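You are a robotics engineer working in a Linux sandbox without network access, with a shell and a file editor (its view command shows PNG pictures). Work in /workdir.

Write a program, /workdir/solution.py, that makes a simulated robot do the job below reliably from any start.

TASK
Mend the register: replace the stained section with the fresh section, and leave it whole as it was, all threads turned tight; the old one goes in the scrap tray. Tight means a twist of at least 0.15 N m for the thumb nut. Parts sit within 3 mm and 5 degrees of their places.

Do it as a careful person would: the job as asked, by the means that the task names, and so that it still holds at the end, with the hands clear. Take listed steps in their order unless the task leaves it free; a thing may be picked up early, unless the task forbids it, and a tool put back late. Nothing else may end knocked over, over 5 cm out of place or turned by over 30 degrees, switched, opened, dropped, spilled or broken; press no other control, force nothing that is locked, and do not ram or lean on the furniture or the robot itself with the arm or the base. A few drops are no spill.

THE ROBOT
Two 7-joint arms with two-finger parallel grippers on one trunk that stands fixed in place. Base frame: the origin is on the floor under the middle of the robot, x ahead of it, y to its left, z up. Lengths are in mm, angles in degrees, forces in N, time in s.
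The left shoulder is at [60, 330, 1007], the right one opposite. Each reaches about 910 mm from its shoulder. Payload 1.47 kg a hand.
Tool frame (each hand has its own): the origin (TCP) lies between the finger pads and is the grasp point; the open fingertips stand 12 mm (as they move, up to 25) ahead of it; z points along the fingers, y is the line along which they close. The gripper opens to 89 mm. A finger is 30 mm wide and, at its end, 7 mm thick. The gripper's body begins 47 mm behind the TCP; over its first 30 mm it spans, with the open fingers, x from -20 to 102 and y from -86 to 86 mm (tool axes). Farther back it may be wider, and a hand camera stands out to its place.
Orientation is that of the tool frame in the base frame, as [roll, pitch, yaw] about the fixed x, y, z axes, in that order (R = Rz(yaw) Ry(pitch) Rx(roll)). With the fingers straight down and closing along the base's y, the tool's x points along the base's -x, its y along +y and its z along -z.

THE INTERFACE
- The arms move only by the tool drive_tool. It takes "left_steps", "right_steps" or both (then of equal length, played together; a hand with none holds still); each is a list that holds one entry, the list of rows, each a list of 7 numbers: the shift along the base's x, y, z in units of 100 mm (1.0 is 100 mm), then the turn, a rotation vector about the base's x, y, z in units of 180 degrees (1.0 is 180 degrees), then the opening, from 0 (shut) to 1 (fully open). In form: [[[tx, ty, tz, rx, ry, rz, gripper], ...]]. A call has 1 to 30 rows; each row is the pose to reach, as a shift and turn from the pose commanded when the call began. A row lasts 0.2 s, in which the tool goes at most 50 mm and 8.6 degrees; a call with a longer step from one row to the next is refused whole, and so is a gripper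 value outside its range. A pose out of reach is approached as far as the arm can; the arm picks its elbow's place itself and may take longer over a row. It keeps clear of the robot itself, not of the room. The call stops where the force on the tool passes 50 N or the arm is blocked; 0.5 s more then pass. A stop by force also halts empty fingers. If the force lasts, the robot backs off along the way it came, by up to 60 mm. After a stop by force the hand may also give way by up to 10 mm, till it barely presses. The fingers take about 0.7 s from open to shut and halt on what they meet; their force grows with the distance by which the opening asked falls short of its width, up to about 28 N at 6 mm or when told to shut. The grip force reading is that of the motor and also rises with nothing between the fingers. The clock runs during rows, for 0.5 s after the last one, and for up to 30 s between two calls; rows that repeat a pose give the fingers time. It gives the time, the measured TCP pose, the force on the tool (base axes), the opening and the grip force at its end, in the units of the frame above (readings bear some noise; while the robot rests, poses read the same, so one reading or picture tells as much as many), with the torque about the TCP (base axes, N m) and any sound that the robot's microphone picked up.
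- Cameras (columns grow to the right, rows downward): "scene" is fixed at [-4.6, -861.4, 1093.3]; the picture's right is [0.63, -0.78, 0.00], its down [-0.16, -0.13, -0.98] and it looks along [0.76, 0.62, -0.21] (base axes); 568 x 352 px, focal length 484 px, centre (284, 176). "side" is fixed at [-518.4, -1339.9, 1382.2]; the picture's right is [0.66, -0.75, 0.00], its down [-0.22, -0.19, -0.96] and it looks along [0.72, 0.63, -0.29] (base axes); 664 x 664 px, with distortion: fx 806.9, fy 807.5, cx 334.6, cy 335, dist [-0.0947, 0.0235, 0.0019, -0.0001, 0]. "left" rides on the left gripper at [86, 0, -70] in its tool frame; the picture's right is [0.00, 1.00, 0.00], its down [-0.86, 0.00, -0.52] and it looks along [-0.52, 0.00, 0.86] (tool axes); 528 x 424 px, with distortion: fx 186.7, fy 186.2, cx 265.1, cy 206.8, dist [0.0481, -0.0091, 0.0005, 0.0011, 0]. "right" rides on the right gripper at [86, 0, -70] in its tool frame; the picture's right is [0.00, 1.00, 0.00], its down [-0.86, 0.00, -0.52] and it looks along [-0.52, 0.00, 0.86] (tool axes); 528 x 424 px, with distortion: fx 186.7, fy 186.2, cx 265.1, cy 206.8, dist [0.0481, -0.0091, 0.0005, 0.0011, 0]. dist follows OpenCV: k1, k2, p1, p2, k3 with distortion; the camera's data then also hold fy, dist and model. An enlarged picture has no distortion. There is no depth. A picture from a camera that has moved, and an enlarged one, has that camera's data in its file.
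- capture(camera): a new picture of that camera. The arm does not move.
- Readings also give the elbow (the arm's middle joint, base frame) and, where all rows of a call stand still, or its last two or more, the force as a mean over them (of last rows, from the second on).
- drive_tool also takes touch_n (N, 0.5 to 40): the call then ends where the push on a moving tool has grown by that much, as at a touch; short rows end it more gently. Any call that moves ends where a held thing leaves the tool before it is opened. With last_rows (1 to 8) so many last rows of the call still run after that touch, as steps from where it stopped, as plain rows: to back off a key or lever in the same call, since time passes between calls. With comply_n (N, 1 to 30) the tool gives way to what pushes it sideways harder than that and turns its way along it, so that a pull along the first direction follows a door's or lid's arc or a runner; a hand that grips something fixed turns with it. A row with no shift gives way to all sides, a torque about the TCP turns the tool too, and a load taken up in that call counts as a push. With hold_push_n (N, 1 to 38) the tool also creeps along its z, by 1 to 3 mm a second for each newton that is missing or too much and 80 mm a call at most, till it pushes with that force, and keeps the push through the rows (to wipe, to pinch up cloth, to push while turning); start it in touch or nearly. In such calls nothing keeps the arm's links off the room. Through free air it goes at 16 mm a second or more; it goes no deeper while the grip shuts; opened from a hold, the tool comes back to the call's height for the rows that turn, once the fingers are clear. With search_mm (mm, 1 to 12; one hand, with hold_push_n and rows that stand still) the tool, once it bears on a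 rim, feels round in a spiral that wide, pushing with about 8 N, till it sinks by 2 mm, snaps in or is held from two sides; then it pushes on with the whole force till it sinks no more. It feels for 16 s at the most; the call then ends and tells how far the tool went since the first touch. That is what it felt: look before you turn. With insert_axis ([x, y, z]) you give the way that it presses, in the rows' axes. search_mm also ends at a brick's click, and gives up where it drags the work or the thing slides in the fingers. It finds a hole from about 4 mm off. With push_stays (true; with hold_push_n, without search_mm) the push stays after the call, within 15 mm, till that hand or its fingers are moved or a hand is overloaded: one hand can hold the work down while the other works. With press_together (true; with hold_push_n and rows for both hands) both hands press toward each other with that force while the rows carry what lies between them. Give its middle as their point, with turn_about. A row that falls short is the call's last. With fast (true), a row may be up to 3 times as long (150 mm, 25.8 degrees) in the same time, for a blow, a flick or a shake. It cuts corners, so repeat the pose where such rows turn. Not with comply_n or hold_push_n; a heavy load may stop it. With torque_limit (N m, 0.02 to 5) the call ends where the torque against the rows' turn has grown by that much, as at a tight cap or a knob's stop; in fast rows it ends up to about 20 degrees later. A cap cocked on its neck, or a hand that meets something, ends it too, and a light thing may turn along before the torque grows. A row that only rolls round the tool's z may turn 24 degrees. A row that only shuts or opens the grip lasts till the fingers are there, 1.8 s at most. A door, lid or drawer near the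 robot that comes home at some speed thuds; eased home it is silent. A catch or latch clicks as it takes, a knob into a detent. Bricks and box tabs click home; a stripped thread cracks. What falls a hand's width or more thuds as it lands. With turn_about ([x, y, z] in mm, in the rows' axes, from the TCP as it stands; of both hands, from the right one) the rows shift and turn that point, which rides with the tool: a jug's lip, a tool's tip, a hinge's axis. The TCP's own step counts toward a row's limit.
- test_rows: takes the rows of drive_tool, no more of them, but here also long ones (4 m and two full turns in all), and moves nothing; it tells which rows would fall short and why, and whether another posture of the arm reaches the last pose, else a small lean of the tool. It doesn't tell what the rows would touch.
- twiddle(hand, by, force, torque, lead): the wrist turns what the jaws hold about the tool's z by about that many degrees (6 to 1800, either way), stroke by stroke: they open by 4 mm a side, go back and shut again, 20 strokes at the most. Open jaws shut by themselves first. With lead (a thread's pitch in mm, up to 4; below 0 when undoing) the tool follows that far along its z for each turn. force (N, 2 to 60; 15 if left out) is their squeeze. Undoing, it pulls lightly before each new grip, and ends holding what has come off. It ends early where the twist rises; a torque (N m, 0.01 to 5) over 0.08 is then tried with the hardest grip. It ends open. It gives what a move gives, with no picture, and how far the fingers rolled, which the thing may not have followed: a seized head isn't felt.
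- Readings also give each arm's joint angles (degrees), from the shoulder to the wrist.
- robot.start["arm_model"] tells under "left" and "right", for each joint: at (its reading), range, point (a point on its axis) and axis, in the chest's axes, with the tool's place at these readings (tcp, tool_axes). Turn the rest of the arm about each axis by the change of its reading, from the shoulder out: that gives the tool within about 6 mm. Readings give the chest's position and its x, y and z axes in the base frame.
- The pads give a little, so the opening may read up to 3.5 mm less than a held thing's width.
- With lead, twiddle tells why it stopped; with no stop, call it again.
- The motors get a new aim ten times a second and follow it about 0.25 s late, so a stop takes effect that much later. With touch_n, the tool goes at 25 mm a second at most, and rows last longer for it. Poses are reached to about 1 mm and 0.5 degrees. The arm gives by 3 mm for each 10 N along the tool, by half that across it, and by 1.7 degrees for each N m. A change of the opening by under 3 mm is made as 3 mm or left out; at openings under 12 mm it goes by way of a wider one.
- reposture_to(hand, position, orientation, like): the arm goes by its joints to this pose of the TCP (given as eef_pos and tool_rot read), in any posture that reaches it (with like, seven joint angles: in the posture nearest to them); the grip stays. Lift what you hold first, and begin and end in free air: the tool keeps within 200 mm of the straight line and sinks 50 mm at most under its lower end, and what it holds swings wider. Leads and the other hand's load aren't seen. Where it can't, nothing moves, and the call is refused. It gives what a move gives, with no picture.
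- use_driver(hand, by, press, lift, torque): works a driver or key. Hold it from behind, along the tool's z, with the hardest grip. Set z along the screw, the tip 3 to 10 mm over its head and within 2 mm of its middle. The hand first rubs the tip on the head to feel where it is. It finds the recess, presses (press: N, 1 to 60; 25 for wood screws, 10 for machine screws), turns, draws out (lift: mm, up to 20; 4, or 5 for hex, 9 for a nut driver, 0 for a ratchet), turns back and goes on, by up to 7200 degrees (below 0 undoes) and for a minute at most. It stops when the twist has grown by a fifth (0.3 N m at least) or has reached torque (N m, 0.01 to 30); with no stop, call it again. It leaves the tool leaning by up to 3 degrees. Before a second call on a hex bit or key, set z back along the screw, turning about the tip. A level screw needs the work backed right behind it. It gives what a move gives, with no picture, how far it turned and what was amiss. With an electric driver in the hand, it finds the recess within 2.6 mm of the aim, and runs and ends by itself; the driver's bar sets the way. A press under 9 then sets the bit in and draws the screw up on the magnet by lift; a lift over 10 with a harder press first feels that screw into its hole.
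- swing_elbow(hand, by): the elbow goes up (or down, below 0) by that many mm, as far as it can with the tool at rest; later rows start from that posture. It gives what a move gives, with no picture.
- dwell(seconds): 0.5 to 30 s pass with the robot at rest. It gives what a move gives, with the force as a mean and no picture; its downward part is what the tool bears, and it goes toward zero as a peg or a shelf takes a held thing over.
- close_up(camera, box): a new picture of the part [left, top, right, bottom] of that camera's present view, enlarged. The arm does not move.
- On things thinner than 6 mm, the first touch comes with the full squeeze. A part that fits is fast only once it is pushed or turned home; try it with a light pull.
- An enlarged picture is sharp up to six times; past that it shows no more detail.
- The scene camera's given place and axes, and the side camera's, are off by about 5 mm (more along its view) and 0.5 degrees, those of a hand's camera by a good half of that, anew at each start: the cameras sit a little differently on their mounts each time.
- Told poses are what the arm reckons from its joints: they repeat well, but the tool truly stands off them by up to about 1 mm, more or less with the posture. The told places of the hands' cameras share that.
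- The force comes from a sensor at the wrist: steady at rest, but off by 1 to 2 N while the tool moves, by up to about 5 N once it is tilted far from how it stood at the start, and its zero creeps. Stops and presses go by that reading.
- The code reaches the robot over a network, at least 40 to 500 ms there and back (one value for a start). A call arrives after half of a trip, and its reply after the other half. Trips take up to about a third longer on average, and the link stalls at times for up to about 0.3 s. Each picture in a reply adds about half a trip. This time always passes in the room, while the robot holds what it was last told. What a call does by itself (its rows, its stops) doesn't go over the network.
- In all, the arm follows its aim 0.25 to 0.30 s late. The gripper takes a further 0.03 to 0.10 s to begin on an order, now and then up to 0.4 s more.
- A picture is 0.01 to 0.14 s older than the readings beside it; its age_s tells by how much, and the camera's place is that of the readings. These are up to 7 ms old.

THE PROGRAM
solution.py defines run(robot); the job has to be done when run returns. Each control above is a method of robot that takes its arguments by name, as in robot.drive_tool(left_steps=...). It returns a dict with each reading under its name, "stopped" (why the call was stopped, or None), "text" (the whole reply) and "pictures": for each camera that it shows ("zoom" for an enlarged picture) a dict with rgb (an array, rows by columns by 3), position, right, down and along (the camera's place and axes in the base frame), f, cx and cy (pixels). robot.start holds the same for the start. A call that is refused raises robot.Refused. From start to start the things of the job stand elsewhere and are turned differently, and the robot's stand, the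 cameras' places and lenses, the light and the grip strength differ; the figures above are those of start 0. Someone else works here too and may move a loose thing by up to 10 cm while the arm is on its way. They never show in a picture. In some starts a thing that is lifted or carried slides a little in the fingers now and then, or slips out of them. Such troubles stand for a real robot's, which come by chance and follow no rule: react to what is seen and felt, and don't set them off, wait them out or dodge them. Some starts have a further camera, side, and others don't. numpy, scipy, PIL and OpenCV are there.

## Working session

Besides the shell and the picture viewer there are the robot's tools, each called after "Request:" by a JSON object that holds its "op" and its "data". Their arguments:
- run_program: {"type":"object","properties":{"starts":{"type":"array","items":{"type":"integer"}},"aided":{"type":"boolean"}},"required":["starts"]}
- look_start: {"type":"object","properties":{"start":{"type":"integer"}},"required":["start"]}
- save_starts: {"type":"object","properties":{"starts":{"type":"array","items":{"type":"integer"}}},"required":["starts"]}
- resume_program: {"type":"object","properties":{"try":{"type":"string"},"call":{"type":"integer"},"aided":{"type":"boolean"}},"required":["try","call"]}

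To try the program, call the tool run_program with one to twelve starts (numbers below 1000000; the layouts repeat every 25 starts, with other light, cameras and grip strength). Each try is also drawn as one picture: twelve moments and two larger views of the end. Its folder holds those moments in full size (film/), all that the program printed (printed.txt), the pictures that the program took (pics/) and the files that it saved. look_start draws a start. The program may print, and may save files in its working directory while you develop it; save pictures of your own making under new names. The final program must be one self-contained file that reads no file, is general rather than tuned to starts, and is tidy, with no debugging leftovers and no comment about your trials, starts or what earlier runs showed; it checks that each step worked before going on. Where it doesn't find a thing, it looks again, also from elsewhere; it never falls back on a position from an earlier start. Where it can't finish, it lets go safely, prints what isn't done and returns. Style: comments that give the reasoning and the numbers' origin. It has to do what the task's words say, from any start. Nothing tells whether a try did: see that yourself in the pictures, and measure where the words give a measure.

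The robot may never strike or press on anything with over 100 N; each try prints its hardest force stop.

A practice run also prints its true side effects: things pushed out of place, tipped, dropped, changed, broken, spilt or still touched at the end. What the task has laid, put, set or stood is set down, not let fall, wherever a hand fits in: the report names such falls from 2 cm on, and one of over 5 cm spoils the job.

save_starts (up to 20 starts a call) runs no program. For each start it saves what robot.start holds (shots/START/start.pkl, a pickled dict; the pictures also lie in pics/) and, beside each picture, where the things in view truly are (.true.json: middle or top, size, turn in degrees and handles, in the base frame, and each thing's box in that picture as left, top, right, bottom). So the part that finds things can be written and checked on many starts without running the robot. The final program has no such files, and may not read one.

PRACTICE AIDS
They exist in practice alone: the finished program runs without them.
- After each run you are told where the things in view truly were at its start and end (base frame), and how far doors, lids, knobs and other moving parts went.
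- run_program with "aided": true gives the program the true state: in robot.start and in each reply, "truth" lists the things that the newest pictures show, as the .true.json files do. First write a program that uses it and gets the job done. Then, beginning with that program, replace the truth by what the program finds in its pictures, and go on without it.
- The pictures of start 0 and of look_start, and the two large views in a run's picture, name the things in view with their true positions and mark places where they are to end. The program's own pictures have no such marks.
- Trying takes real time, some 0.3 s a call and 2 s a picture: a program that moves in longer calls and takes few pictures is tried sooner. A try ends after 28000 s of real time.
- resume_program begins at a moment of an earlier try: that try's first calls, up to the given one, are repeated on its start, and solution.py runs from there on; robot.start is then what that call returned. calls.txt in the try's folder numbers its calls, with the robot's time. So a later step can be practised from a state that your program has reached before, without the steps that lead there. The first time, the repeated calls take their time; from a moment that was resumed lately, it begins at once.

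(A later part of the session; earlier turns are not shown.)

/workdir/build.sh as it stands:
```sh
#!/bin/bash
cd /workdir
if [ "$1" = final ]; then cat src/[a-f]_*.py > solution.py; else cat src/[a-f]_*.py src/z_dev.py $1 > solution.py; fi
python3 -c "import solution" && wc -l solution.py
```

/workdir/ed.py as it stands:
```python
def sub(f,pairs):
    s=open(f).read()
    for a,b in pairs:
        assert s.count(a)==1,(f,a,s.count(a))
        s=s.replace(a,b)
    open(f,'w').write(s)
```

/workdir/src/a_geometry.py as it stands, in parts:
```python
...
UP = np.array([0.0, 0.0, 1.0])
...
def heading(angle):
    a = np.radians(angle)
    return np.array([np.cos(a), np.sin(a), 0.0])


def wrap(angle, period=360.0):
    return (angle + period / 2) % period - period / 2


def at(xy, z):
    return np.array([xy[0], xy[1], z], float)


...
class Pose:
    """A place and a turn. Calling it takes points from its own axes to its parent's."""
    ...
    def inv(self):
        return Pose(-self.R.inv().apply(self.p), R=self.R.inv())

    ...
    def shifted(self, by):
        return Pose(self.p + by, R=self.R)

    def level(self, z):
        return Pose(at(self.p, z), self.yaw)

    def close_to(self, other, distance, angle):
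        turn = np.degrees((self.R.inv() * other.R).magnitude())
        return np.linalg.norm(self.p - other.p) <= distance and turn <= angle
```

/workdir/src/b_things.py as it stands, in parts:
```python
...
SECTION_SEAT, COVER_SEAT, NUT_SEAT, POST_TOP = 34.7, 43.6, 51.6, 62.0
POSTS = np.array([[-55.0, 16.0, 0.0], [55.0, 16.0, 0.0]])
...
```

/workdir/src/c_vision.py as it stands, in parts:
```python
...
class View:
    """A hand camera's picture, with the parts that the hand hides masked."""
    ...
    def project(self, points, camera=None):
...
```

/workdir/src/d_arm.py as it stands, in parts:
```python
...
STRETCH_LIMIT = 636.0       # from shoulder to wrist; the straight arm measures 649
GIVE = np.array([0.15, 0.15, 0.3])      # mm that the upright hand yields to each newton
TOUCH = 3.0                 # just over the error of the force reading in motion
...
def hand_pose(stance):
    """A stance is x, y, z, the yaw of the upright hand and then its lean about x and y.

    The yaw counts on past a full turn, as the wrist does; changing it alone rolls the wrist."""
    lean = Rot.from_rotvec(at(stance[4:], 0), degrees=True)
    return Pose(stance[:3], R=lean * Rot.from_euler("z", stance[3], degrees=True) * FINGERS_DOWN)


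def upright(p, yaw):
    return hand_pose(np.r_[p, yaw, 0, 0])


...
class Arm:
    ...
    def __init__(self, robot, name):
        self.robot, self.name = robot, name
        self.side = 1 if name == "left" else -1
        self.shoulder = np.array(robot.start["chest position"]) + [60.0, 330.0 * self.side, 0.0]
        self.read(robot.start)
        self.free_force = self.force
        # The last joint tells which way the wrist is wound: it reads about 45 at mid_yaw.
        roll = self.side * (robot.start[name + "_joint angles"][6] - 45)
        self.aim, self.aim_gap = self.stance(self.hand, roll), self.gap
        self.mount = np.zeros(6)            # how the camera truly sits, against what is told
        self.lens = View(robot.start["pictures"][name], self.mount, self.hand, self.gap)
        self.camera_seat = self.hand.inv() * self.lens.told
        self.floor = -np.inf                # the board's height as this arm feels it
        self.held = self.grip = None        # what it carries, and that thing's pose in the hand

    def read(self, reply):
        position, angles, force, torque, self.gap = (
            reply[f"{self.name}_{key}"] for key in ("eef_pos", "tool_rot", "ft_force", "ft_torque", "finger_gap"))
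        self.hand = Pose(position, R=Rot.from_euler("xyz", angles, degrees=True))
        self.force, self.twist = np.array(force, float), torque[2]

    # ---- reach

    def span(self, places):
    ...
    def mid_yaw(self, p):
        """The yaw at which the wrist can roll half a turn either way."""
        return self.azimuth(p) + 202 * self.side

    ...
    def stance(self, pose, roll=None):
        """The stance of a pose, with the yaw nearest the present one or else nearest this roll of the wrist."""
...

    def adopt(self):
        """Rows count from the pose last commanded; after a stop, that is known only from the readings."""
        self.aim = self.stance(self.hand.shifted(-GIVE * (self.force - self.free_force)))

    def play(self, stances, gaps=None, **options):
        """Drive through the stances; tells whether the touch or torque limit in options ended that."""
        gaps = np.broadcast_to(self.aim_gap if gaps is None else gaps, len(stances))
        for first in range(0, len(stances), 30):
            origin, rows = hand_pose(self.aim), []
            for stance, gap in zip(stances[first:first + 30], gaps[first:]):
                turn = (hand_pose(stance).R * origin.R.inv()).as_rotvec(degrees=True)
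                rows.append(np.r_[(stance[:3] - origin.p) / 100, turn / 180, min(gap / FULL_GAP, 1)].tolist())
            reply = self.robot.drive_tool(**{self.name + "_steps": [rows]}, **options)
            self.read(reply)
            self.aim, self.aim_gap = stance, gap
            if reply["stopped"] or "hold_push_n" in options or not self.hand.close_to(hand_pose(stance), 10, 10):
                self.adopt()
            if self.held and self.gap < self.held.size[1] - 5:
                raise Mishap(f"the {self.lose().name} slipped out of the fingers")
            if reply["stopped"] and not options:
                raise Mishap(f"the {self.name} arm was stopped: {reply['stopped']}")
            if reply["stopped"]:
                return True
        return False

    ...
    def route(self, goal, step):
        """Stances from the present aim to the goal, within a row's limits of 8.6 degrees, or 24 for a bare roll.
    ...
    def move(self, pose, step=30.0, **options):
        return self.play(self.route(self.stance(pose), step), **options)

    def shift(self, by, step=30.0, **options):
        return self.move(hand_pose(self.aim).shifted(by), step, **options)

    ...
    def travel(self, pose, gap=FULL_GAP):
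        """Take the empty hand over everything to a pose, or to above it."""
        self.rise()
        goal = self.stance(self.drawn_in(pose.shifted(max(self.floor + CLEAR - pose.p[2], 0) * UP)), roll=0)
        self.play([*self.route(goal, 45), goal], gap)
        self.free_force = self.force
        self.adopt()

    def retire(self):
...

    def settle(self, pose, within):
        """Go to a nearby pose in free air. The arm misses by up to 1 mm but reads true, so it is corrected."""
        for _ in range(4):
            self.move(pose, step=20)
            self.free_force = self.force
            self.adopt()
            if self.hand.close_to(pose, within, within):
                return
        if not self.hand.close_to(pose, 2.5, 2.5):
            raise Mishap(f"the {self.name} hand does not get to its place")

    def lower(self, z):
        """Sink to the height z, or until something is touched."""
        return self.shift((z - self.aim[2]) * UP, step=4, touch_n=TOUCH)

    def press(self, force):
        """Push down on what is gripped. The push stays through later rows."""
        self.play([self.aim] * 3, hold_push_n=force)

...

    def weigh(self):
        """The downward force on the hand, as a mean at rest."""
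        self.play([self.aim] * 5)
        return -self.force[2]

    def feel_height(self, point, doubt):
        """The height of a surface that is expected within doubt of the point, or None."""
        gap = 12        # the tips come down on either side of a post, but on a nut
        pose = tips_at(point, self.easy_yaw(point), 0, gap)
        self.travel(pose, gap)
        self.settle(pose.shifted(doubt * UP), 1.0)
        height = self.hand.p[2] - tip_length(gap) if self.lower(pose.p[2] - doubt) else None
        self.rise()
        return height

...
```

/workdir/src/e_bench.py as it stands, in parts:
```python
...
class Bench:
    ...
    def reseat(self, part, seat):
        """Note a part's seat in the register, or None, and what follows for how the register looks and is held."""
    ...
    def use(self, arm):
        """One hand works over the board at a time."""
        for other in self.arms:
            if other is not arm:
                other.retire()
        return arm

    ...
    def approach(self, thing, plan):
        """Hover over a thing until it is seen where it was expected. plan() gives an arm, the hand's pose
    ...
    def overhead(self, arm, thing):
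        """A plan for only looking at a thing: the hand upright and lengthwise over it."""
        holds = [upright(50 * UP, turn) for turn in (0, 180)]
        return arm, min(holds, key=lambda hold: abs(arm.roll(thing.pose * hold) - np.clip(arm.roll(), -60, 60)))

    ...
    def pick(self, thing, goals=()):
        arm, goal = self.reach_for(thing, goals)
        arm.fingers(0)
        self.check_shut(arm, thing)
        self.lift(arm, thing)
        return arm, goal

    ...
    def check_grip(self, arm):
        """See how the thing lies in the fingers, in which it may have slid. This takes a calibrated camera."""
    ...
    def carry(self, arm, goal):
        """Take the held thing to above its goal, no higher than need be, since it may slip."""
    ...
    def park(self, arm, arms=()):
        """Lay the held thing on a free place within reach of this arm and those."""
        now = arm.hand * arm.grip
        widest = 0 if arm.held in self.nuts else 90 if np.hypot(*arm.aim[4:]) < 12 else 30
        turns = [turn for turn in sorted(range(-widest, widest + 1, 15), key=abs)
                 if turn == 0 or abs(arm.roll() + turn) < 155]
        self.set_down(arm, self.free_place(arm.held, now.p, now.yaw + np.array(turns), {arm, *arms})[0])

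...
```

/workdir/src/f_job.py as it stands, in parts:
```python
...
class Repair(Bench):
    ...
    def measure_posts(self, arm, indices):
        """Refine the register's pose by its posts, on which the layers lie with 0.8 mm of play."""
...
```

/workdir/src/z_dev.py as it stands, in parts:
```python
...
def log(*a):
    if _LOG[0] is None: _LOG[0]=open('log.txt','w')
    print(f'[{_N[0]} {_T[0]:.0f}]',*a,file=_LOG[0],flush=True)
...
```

```bash
cd /workdir && python3 - <<'E'
from ed import sub
sub('src/d_arm.py',[
('''        # The last joint tells which way the wrist is wound: it reads about 45 at mid_yaw.
        roll = self.side * (robot.start[name + "_joint angles"][6] - 45)
        self.aim, self.aim_gap = self.stance(self.hand, roll), self.gap
''','''        self.aim, self.aim_gap = self.measured, self.gap    # the stance and opening last commanded
'''),
('''        position, angles, force, torque, self.gap = (
            reply[f"{self.name}_{key}"] for key in ("eef_pos", "tool_rot", "ft_force", "ft_torque", "finger_gap"))
''','''        keys = "eef_pos", "tool_rot", "joint angles", "ft_force", "ft_torque", "finger_gap"
        position, angles, joints, force, torque, self.gap = (reply[f"{self.name}_{key}"] for key in keys)
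'''),
('''        self.force, self.twist = np.array(force, float), torque[2]
''','''        self.force, self.twist = np.array(force, float), torque[2]
        # The last joint tells which way the wrist is wound: it reads about 45 at mid_yaw.
        self.measured = self.stance(self.hand, roll=self.side * (joints[6] - 45))
'''),
('''        self.free_force = self.force
        self.aim,''','''        self.aim,'''),
('''    def adopt(self):
        """Rows count from the pose last commanded; after a stop, that is known only from the readings."""
        self.aim = self.stance(self.hand.shifted(-GIVE * (self.force - self.free_force)))

''',''),
('''            self.aim, self.aim_gap = stance, gap
            if reply["stopped"] or "hold_push_n" in options or not self.hand.close_to(hand_pose(stance), 10, 10):
                self.adopt()
''','''            self.aim, self.aim_gap = stance, gap
            if reply["stopped"] or not self.hand.close_to(hand_pose(stance), 10, 10):
                self.aim = self.measured
            elif "hold_push_n" in options:
                self.aim = self.measured - [0, 0, GIVE * self.force[2], 0, 0, 0]
            elif np.linalg.norm(self.force) < 1.5:
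                # The arm moves in steps of about 1 mm, so only part of a miss is a lasting error.
                self.aim = stance + 0.3 * (self.measured - stance)
'''),
('''        self.play([*self.route(goal, 45), goal], gap)
        self.free_force = self.force
        self.adopt()
''','''        self.play([*self.route(goal, 45), goal], gap)
'''),
('''    def settle(self, pose, within):
        """Go to a nearby pose in free air. The arm misses by up to 1 mm but reads true, so it is corrected."""
        for _ in range(4):
            self.move(pose, step=20)
            self.free_force = self.force
            self.adopt()
            if self.hand.close_to(pose, within, within):
                return
        if not self.hand.close_to(pose, 2.5, 2.5):
''','''    def settle(self, pose):
        """Go to a nearby pose in free air, as closely as the arm can."""
        for _ in range(3):
            self.move(pose, step=20)
            if self.hand.close_to(pose, 1.2, 0.8):
                return
        if not self.hand.close_to(pose, 3, 3):
'''),
('GIVE = np.array([0.15, 0.15, 0.3])      # mm that the upright hand yields to each newton','GIVE = 0.3                  # mm that the hand yields to each newton along the fingers'),
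('pose.shifted(doubt * UP), 1.0)','pose.shifted(doubt * UP))'),
])
s=open('src/d_arm.py').read(); a=s.index('    def press('); b=s.index('    def weigh('); open('src/d_arm.py','w').write(s[:a]+s[b:])
import re
for f in 'src/e_bench.py','src/f_job.py':
    s=open(f).read(); s=re.sub(r'(arm\.settle\(.*), [01]\.\d\)',r'\1)',s); open(f,'w').write(s)
open('src/z_dev.py','a').write('''
def restore(robot,state,seats):
    J=Repair(robot)
    for a,(f,m) in zip(J.arms,state['arms']): a.floor=f; a.mount=np.array(m)
    for t,p in zip([J.board]+J.things,state['things']): t.pose=p and Pose(p[:3],p[3])
    for t,c,z in zip([J.stained,J.fresh,J.cover],'sfc',[SECTION_SEAT,SECTION_SEAT,COVER_SEAT]): J.reseat(t,Pose(z*UP) if c in seats else None)
    for k,n in enumerate(J.nuts): J.reseat(n,Pose(at(POSTS[k],NUT_SEAT)) if str(k) in seats else None)
    return J
''')
E
cat > /tmp/x_ins.py <<E

def _run(robot):
    J=restore(robot,$(grep "^\[223 .*STATE" runs/011_start0/log.txt | sed 's/.*STATE //'),'')
E
cat >> /tmp/x_ins.py <<'E'
    arm=J.use(J.arms[0]); from PIL import Image
    cam=robot.start['pictures'].get('scene') or robot.r.capture(camera='scene')['pictures']['scene']
    p=np.array([420,-480,1030.]); d=p-cam['position']; yaw=np.degrees(np.arctan2(d[1],d[0]))
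    for k,g in enumerate((67,36)):
        arm.travel(upright(p,yaw),g)
        u=cam['cx']+cam['f']*(d@cam['right'])/(d@cam['along']); v=cam['cy']+cam['f']*(d@cam['down'])/(d@cam['along'])
        z=robot.r.close_up(camera='scene',box=[int(u-90),int(v-85),int(u+90),int(v+30)])['pictures']['zoom']
        V=View(z,np.zeros(6),arm.hand,arm.gap); Y,Z=np.meshgrid(np.arange(-100,100,.333),np.arange(-80,35,.333))
        px=V.project(arm.hand(np.stack([0*Y,Y,Z],-1))).astype(np.float32); im=cv2.remap(np.asarray(z['rgb']),px,None,cv2.INTER_LINEAR)
        im[::30,::3]=255; im[::3,::30]=255; Image.fromarray(im).save(f'grip{k}.png')
    reg=J.register; seat=Pose(SECTION_SEAT*UP)
    def sight():
        J.approach(reg,lambda:J.overhead(arm,reg)); J.measure_posts(arm,(0,1))
    sight(); a,_=J.pick(J.fresh,[reg.pose*seat]); assert a is arm
    goal=reg.pose*seat; J.carry(arm,goal); rng=np.random.default_rng(1)
    for k in range(21):
        J.check_grip(arm); pose=goal*arm.grip.inv(); base=pose.p[2]-SECTION_SEAT; H=lambda:round(arm.hand.p[2]-base,1)
        e=[.5,.8,1.6][k//7]*heading(rng.uniform(0,360)); ey=rng.choice([-1,1])*[.2,.4,.6][k//7]
        off=Pose(pose.p+e,R=Rot.from_euler('z',ey,degrees=True)*pose.R)
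        arm.settle(Pose(at(off.p,base+67),R=off.R)); c=arm.stance(off); t0=_T[0]
        arm.lower(pose.p[2]-3); out=[H()]; miss=np.r_[(arm.hand.p-pose.p)[:2],wrap(arm.hand.yaw-pose.yaw)]
        for j in range(4):
            if H()<38: break
            if k%3==0: arm.play([arm.aim]*3,hold_push_n=6,search_mm=3)
            elif k%3==1: arm.play([np.r_[at(c,arm.aim[2])+(1+.6*j)*heading(a),c[3]+.8*np.sin(np.radians(2.5*a)),c[4:]] for a in range(0,720,60)]+[np.r_[c[:2],arm.aim[2],c[3:]]],hold_push_n=4)
            else:
                z=arm.aim[2]-1.5
                arm.play([np.r_[at(c,z)+(1.2+.6*j)*heading(a),c[3]+.8*np.sin(np.radians(2.5*a)),c[4:]] for a in range(0,720,60)]+[np.r_[c[:2],z,c[3:]]]); out.append(H()); arm.lower(pose.p[2]-3)
            out.append(H())
        fin=np.r_[(arm.hand.p-pose.p)[:2],wrap(arm.hand.yaw-pose.yaw)]
        log('X',['search','push','pos'][k%3],miss,[float(o) for o in out],fin,f'{_T[0]-t0:.0f}s')
        if H()<38: goal=(arm.hand*arm.grip).level(goal.p[2])
        arm.shift((base+70-arm.aim[2])*UP,step=6)
    J.park(arm)
E
./build.sh /tmp/x_ins.py; sed -n '222,224p' runs/011_start0/calls.txt
```

```text
1509 solution.py
222 415.3 s close_up
223 415.8 s close_up
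224 418.8 s drive_tool
```

Request:
{"op": "resume_program", "data": {"try": "011_start0", "call": 223, "aided": true}}

```text
start 0: the program ran to its end; ended at 416 s after 0 calls; force stops 0; side effects: none; picture: runs/013_start0/film.png
truly, at the start (base frame, mm): register back board middle [698.0, -174.0, 778.0], turned -47.0 degrees; blue section middle [699.0, -174.0, 759.0], turned -47.0 degrees; pink section middle [699.0, -174.0, 768.0], turned -47.0 degrees; yellow section middle [699.0, -174.0, 777.0], turned -47.0 degrees; fresh section middle [803.0, 20.0, 751.0], turned 85.0 degrees; register front board middle [698.0, -174.0, 794.0], turned -47.0 degrees; thumb nut middle [672.0, -123.0, 804.0], turned -47.0 degrees; thumb nut middle [748.0, -203.0, 804.0], turned -47.0 degrees; stained section middle [699.0, -174.0, 786.0], turned -47.0 degrees; scrap tray top [735.0, -441.0, 751.0], turned -98.0 degrees
truly, at the end (base frame, mm): register back board middle [630.0, 1.0, 778.0], turned -88.0 degrees; blue section middle [630.0, 1.0, 759.0], turned -88.0 degrees; pink section middle [630.0, 1.0, 768.0], turned -88.0 degrees; yellow section middle [631.0, 1.0, 777.0], turned -88.0 degrees; fresh section middle [712.0, -155.0, 751.0], turned 56.0 degrees; register front board middle [635.0, -301.0, 751.0], turned 166.0 degrees; thumb nut middle [709.0, 79.0, 752.0], turned -170.0 degrees; thumb nut middle [643.0, -139.0, 752.0], turned 176.0 degrees; stained section middle [734.0, -441.0, 755.0], turned 171.0 degrees; scrap tray top [735.0, -441.0, 751.0], turned -98.0 degrees; scrap tray middle [735.0, -441.0, 759.0], turned -98.0 degrees; register leaflet middle [997.0, -496.0, 870.0], turned -95.0 degrees; short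 work board middle [718.0, -206.0, 742.0], turned -98.0 degrees; red miniature book middle [810.0, -473.0, 485.0], turned -97.0 degrees; yellow miniature book middle [803.0, -532.0, 485.0], turned -97.0 degrees; blue miniature book middle [825.0, -354.0, 485.0], turned -97.0 degrees
41.35, 746.85, 171.73], [712.14, -156.13, 746.85, 55.58], [634.68, -301.41, 746.85, 166.33], [734.48, -441.04, 750.85, 171.3], [709.05, 77.84, 746.65, -62.22], [642.8, -139.55, 746.85, -32.0]]},'')
  File "solution.py", line 1467, in restore
    J=Repair(robot)
  File "solution.py", line 1106, in __init__
    super().__init__(robot)
    ~~~~~~~~~~~~~~~~^^^^^^^
  File "solution.py", line 652, in __init__
    self.arms = [Arm(robot, "right"), Arm(robot, "left")]
                 ~~~^^^^^^^^^^^^^^^^
  File "solution.py", line 456, in __init__
    self.lens = View(robot.start["pictures"][name], self.mount, self.hand, self.gap)
                     ~~~~~~~~~~~~~~~~~~~~~~~^^^^^^
KeyError: 'right'

sim 0.0 calls 0 real 0
```

```bash
cd /workdir && ls && wc -l src/*.py && cat build.sh && cat src/a_geometry.py src/b_things.py
```

```text
build.sh
ed.py
ev
lay.py
lay2.py
lg
lib0.py
mock.py
mont.py
old
pics
runs
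shots
solution.py
sop.py
src
start0
t1.py
t2.py
t3.py
tv.py
view
   97 src/a_geometry.py
   95 src/b_things.py
  223 src/c_vision.py
  219 src/d_arm.py
  461 src/e_bench.py
  295 src/f_job.py
   82 src/z_dev.py
 1472 total
#!/bin/bash
cd /workdir
if [ "$1" = final ]; then cat src/[a-f]_*.py > solution.py; else cat src/[a-f]_*.py src/z_dev.py $1 > solution.py; fi
python3 -c "import solution" && wc -l solution.py
"""Mend the register: exchange its stained section for the fresh one.

The register is a stack of plates on two posts, shut by a cover and two thumb nuts. It is
set where both hands reach it, opened, mended, shut again and put back where it stood.
Everything is found by fitting its known outline to the pictures of the hand cameras;
the height of the work board is found by touch. Units: mm, degrees, N and N m.
"""
from contextlib import suppress
from itertools import groupby, product

import cv2
import numpy as np
from scipy import ndimage
from scipy.spatial.transform import Rotation as Rot

UP = np.array([0.0, 0.0, 1.0])


class Mishap(Exception):
    """A step went wrong; another try may do."""


class Stuck(Exception):
    """The job cannot go on."""


# --------------------------------------------------------------------------- geometry

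def heading(angle):
    a = np.radians(angle)
    return np.array([np.cos(a), np.sin(a), 0.0])


def wrap(angle, period=360.0):
    return (angle + period / 2) % period - period / 2


def at(xy, z):
    return np.array([xy[0], xy[1], z], float)


def box_corners(xs, ys, zs):
    return np.array(list(product(xs, ys, zs)), float)


def rectangle(length, width, x=0.0, y=0.0):
    return np.array([[1, 1], [-1, 1], [-1, -1], [1, -1]]) * [length / 2, width / 2] + [x, y]


def circle(radius, x=0.0, y=0.0, n=12):
    a = (np.arange(n) + 0.5) * 2 * np.pi / n
    return np.c_[np.cos(a), np.sin(a)] * radius / np.cos(np.pi / n) + [x, y]


class Pose:
    """A place and a turn. Calling it takes points from its own axes to its parent's."""

    def __init__(self, p, yaw=0.0, R=None):
        self.p = np.array(p, float)
        self.R = Rot.from_euler("z", yaw, degrees=True) if R is None else R

    def __call__(self, points):
        return self.p + np.asarray(points, float) @ self.R.as_matrix().T

    def __mul__(self, other):
        return Pose(self(other.p), R=self.R * other.R)

    @property
    def yaw(self):
        x = self.R.apply([1, 0, 0])
        return np.degrees(np.arctan2(x[1], x[0]))

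    @property
    def tilt(self):
        return np.degrees(np.arccos(np.clip(self.R.apply(UP)[2], -1, 1)))

    def inv(self):
        return Pose(-self.R.inv().apply(self.p), R=self.R.inv())

    def nudged(self, d):
        """Shifted by d[:3] and turned by the rotation vector d[3:], in its own axes."""
        return self * Pose(d[:3], R=Rot.from_rotvec(d[3:], degrees=True))

    def turned(self, angle):
        return self * Pose(np.zeros(3), angle)

    def shifted(self, by):
        return Pose(self.p + by, R=self.R)

    def level(self, z):
        return Pose(at(self.p, z), self.yaw)

    def close_to(self, other, distance, angle):
        turn = np.degrees((self.R.inv() * other.R).magnitude())
        return np.linalg.norm(self.p - other.p) <= distance and turn <= angle


# --------------------------------------------------------------------------- the things

# A thing's pose is the middle of its underside; x runs along it and y toward its holes.
# All sizes are those of the parts themselves. The stack is an 8 mm back board, four
# sections of 8.9 mm, of which the stained one is the uppermost, and an 8 mm cover.
SECTION_SEAT, COVER_SEAT, NUT_SEAT, POST_TOP = 34.7, 43.6, 51.6, 62.0
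POSTS = np.array([[-55.0, 16.0, 0.0], [55.0, 16.0, 0.0]])
THREAD_PITCH = 1.0
NUT_FREE = NUT_SEAT + 6.5   # here a nut leaves the thread; the post's end is plain
TRAY_FLOOR = 4.0

# Weights on the relative change of red, green and blue that make it rise across an edge
# toward the inside of a thing of that colour. Where they sum to about nothing, the edge
# of a shadow gives no answer. ANY takes every change.
DARK, BRIGHT, WHITE, PALE = (-1, 0.4, 0), (0.5, 0.5, 0), (-1.2, 0, 2), (-1, 0, 1.5)
YELLOW, RED, BRASS, ANY = (-4, 4.3, 0), (1, -2, 0.5), (0.7, 0, -1.4), (0, 0, 0)


class Outline:
    """A closed contour at height z, in short pieces. With wall, a side of that colour runs down to z = 0."""

    def __init__(self, corners, z, cue, wall=None, piece=14.0, weight=1.0):
        self.corners, self.z, self.cue, self.wall, self.weight = corners, z, np.array(cue, float), wall, weight
        mids, halves = [], []
        for a, b in zip(corners, np.roll(corners, -1, 0)):
            n = max(1, round(np.linalg.norm(b - a) / piece))
            mids += [at(a + (b - a) * (k + 0.5) / n, z) for k in range(n)]
            halves += [at((b - a) * 0.4 / n, 0.0)] * n
        self.mids, self.halves = np.array(mids), np.array(halves)

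    def pieces(self, eye):
        """Middle, half length, cue and weight of each edge piece that shows from this eye."""
        facing = np.sum(np.cross(self.halves, UP) * (eye - self.mids), 1) > 0
        for mid, half, faces_eye in zip(self.mids, self.halves, facing):
            if self.wall and faces_eye:
                # The wall's foot is the border; its top is a crease of uncertain contrast.
                yield at(mid, 0.0), half, self.wall, self.weight
                yield mid, half, ANY, 0.4 * self.weight
            else:
                yield mid, half, self.cue, self.weight


class Post:
    """The silhouette of a post from height z up: 6 mm thick, with a 0.8 mm chamfer at its tip."""

    def __init__(self, foot, z):
        self.foot, self.z = foot, z

    def pieces(self, eye):
        away = np.degrees(np.arctan2(*(self.foot - eye)[1::-1]))
        for side, z in product((-1, 1), np.arange(POST_TOP - 2.5, self.z + 3, -3.0)):
            yield at(self.foot, z) + 3 * heading(away + 90 * side), -1.3 * side * UP, BRASS, 0.6
        for angle in away + np.arange(-60, 61, 30):
            yield at(self.foot, POST_TOP - 0.8) + 3 * heading(angle), 0.5 * heading(angle + 90), BRASS, 0.6


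def face(name, z, wall):
    """What shows of a plate whose top is at z. The first outline is the one to search for."""
    if name == "cover":
        label = Outline(rectangle(80.7, 26.5, 0, -7.8), z + 0.2, BRIGHT, piece=9)
        return [Outline(rectangle(170, 56), z, DARK, wall), label]
    rim = rectangle(168, 55, 0, 0.5)
    if name == "stained section":
        # Its rim is tan like the board, so the white sheet on it counts for more.
        return [Outline(rectangle(164, 34, 0, -8.5), z, WHITE), Outline(rim, z, ANY, wall, weight=0.5)]
    return [Outline(rim, z, WHITE if name == "fresh section" else YELLOW, wall)]


def holes(z, cue=ANY):
    return [Outline(circle(3.8, x, y, 10), z, cue, weight=0.7) for x, y, _ in POSTS]


class Thing:
    def __init__(self, name, size, shape, grip_height=2.0, seat=None):
        self.name, self.size, self.shape = name, np.array(size, float), shape
        self.grip_height = grip_height      # of the fingertips over its underside
        self.seat = seat                    # its pose in the register, while it is part of that
        self.pose = None
        self.lost = False                   # it is not at that pose any more, and may lie on something

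    def corners(self, pose=None, margin=0.0):
        x, y = self.size[:2] / 2 + margin
        return (pose or self.pose)(box_corners((-x, x), (-y, y), (0, self.size[2])))

    def extent(self, angle):
        """Half its size along a level line at this angle to its length."""
        return np.abs(heading(angle)) @ self.size / 2

    def apart(self, places, yaw, other, pose):
        """The gap to another thing at a pose if this one lay at these places, along the best dividing axis."""
        return np.max([np.abs((places - pose.p) @ heading(axis))
                       - self.extent(axis - yaw) - other.extent(axis - pose.yaw)
                       for axis in (yaw, yaw + 90, pose.yaw, pose.yaw + 90)], 0)
```

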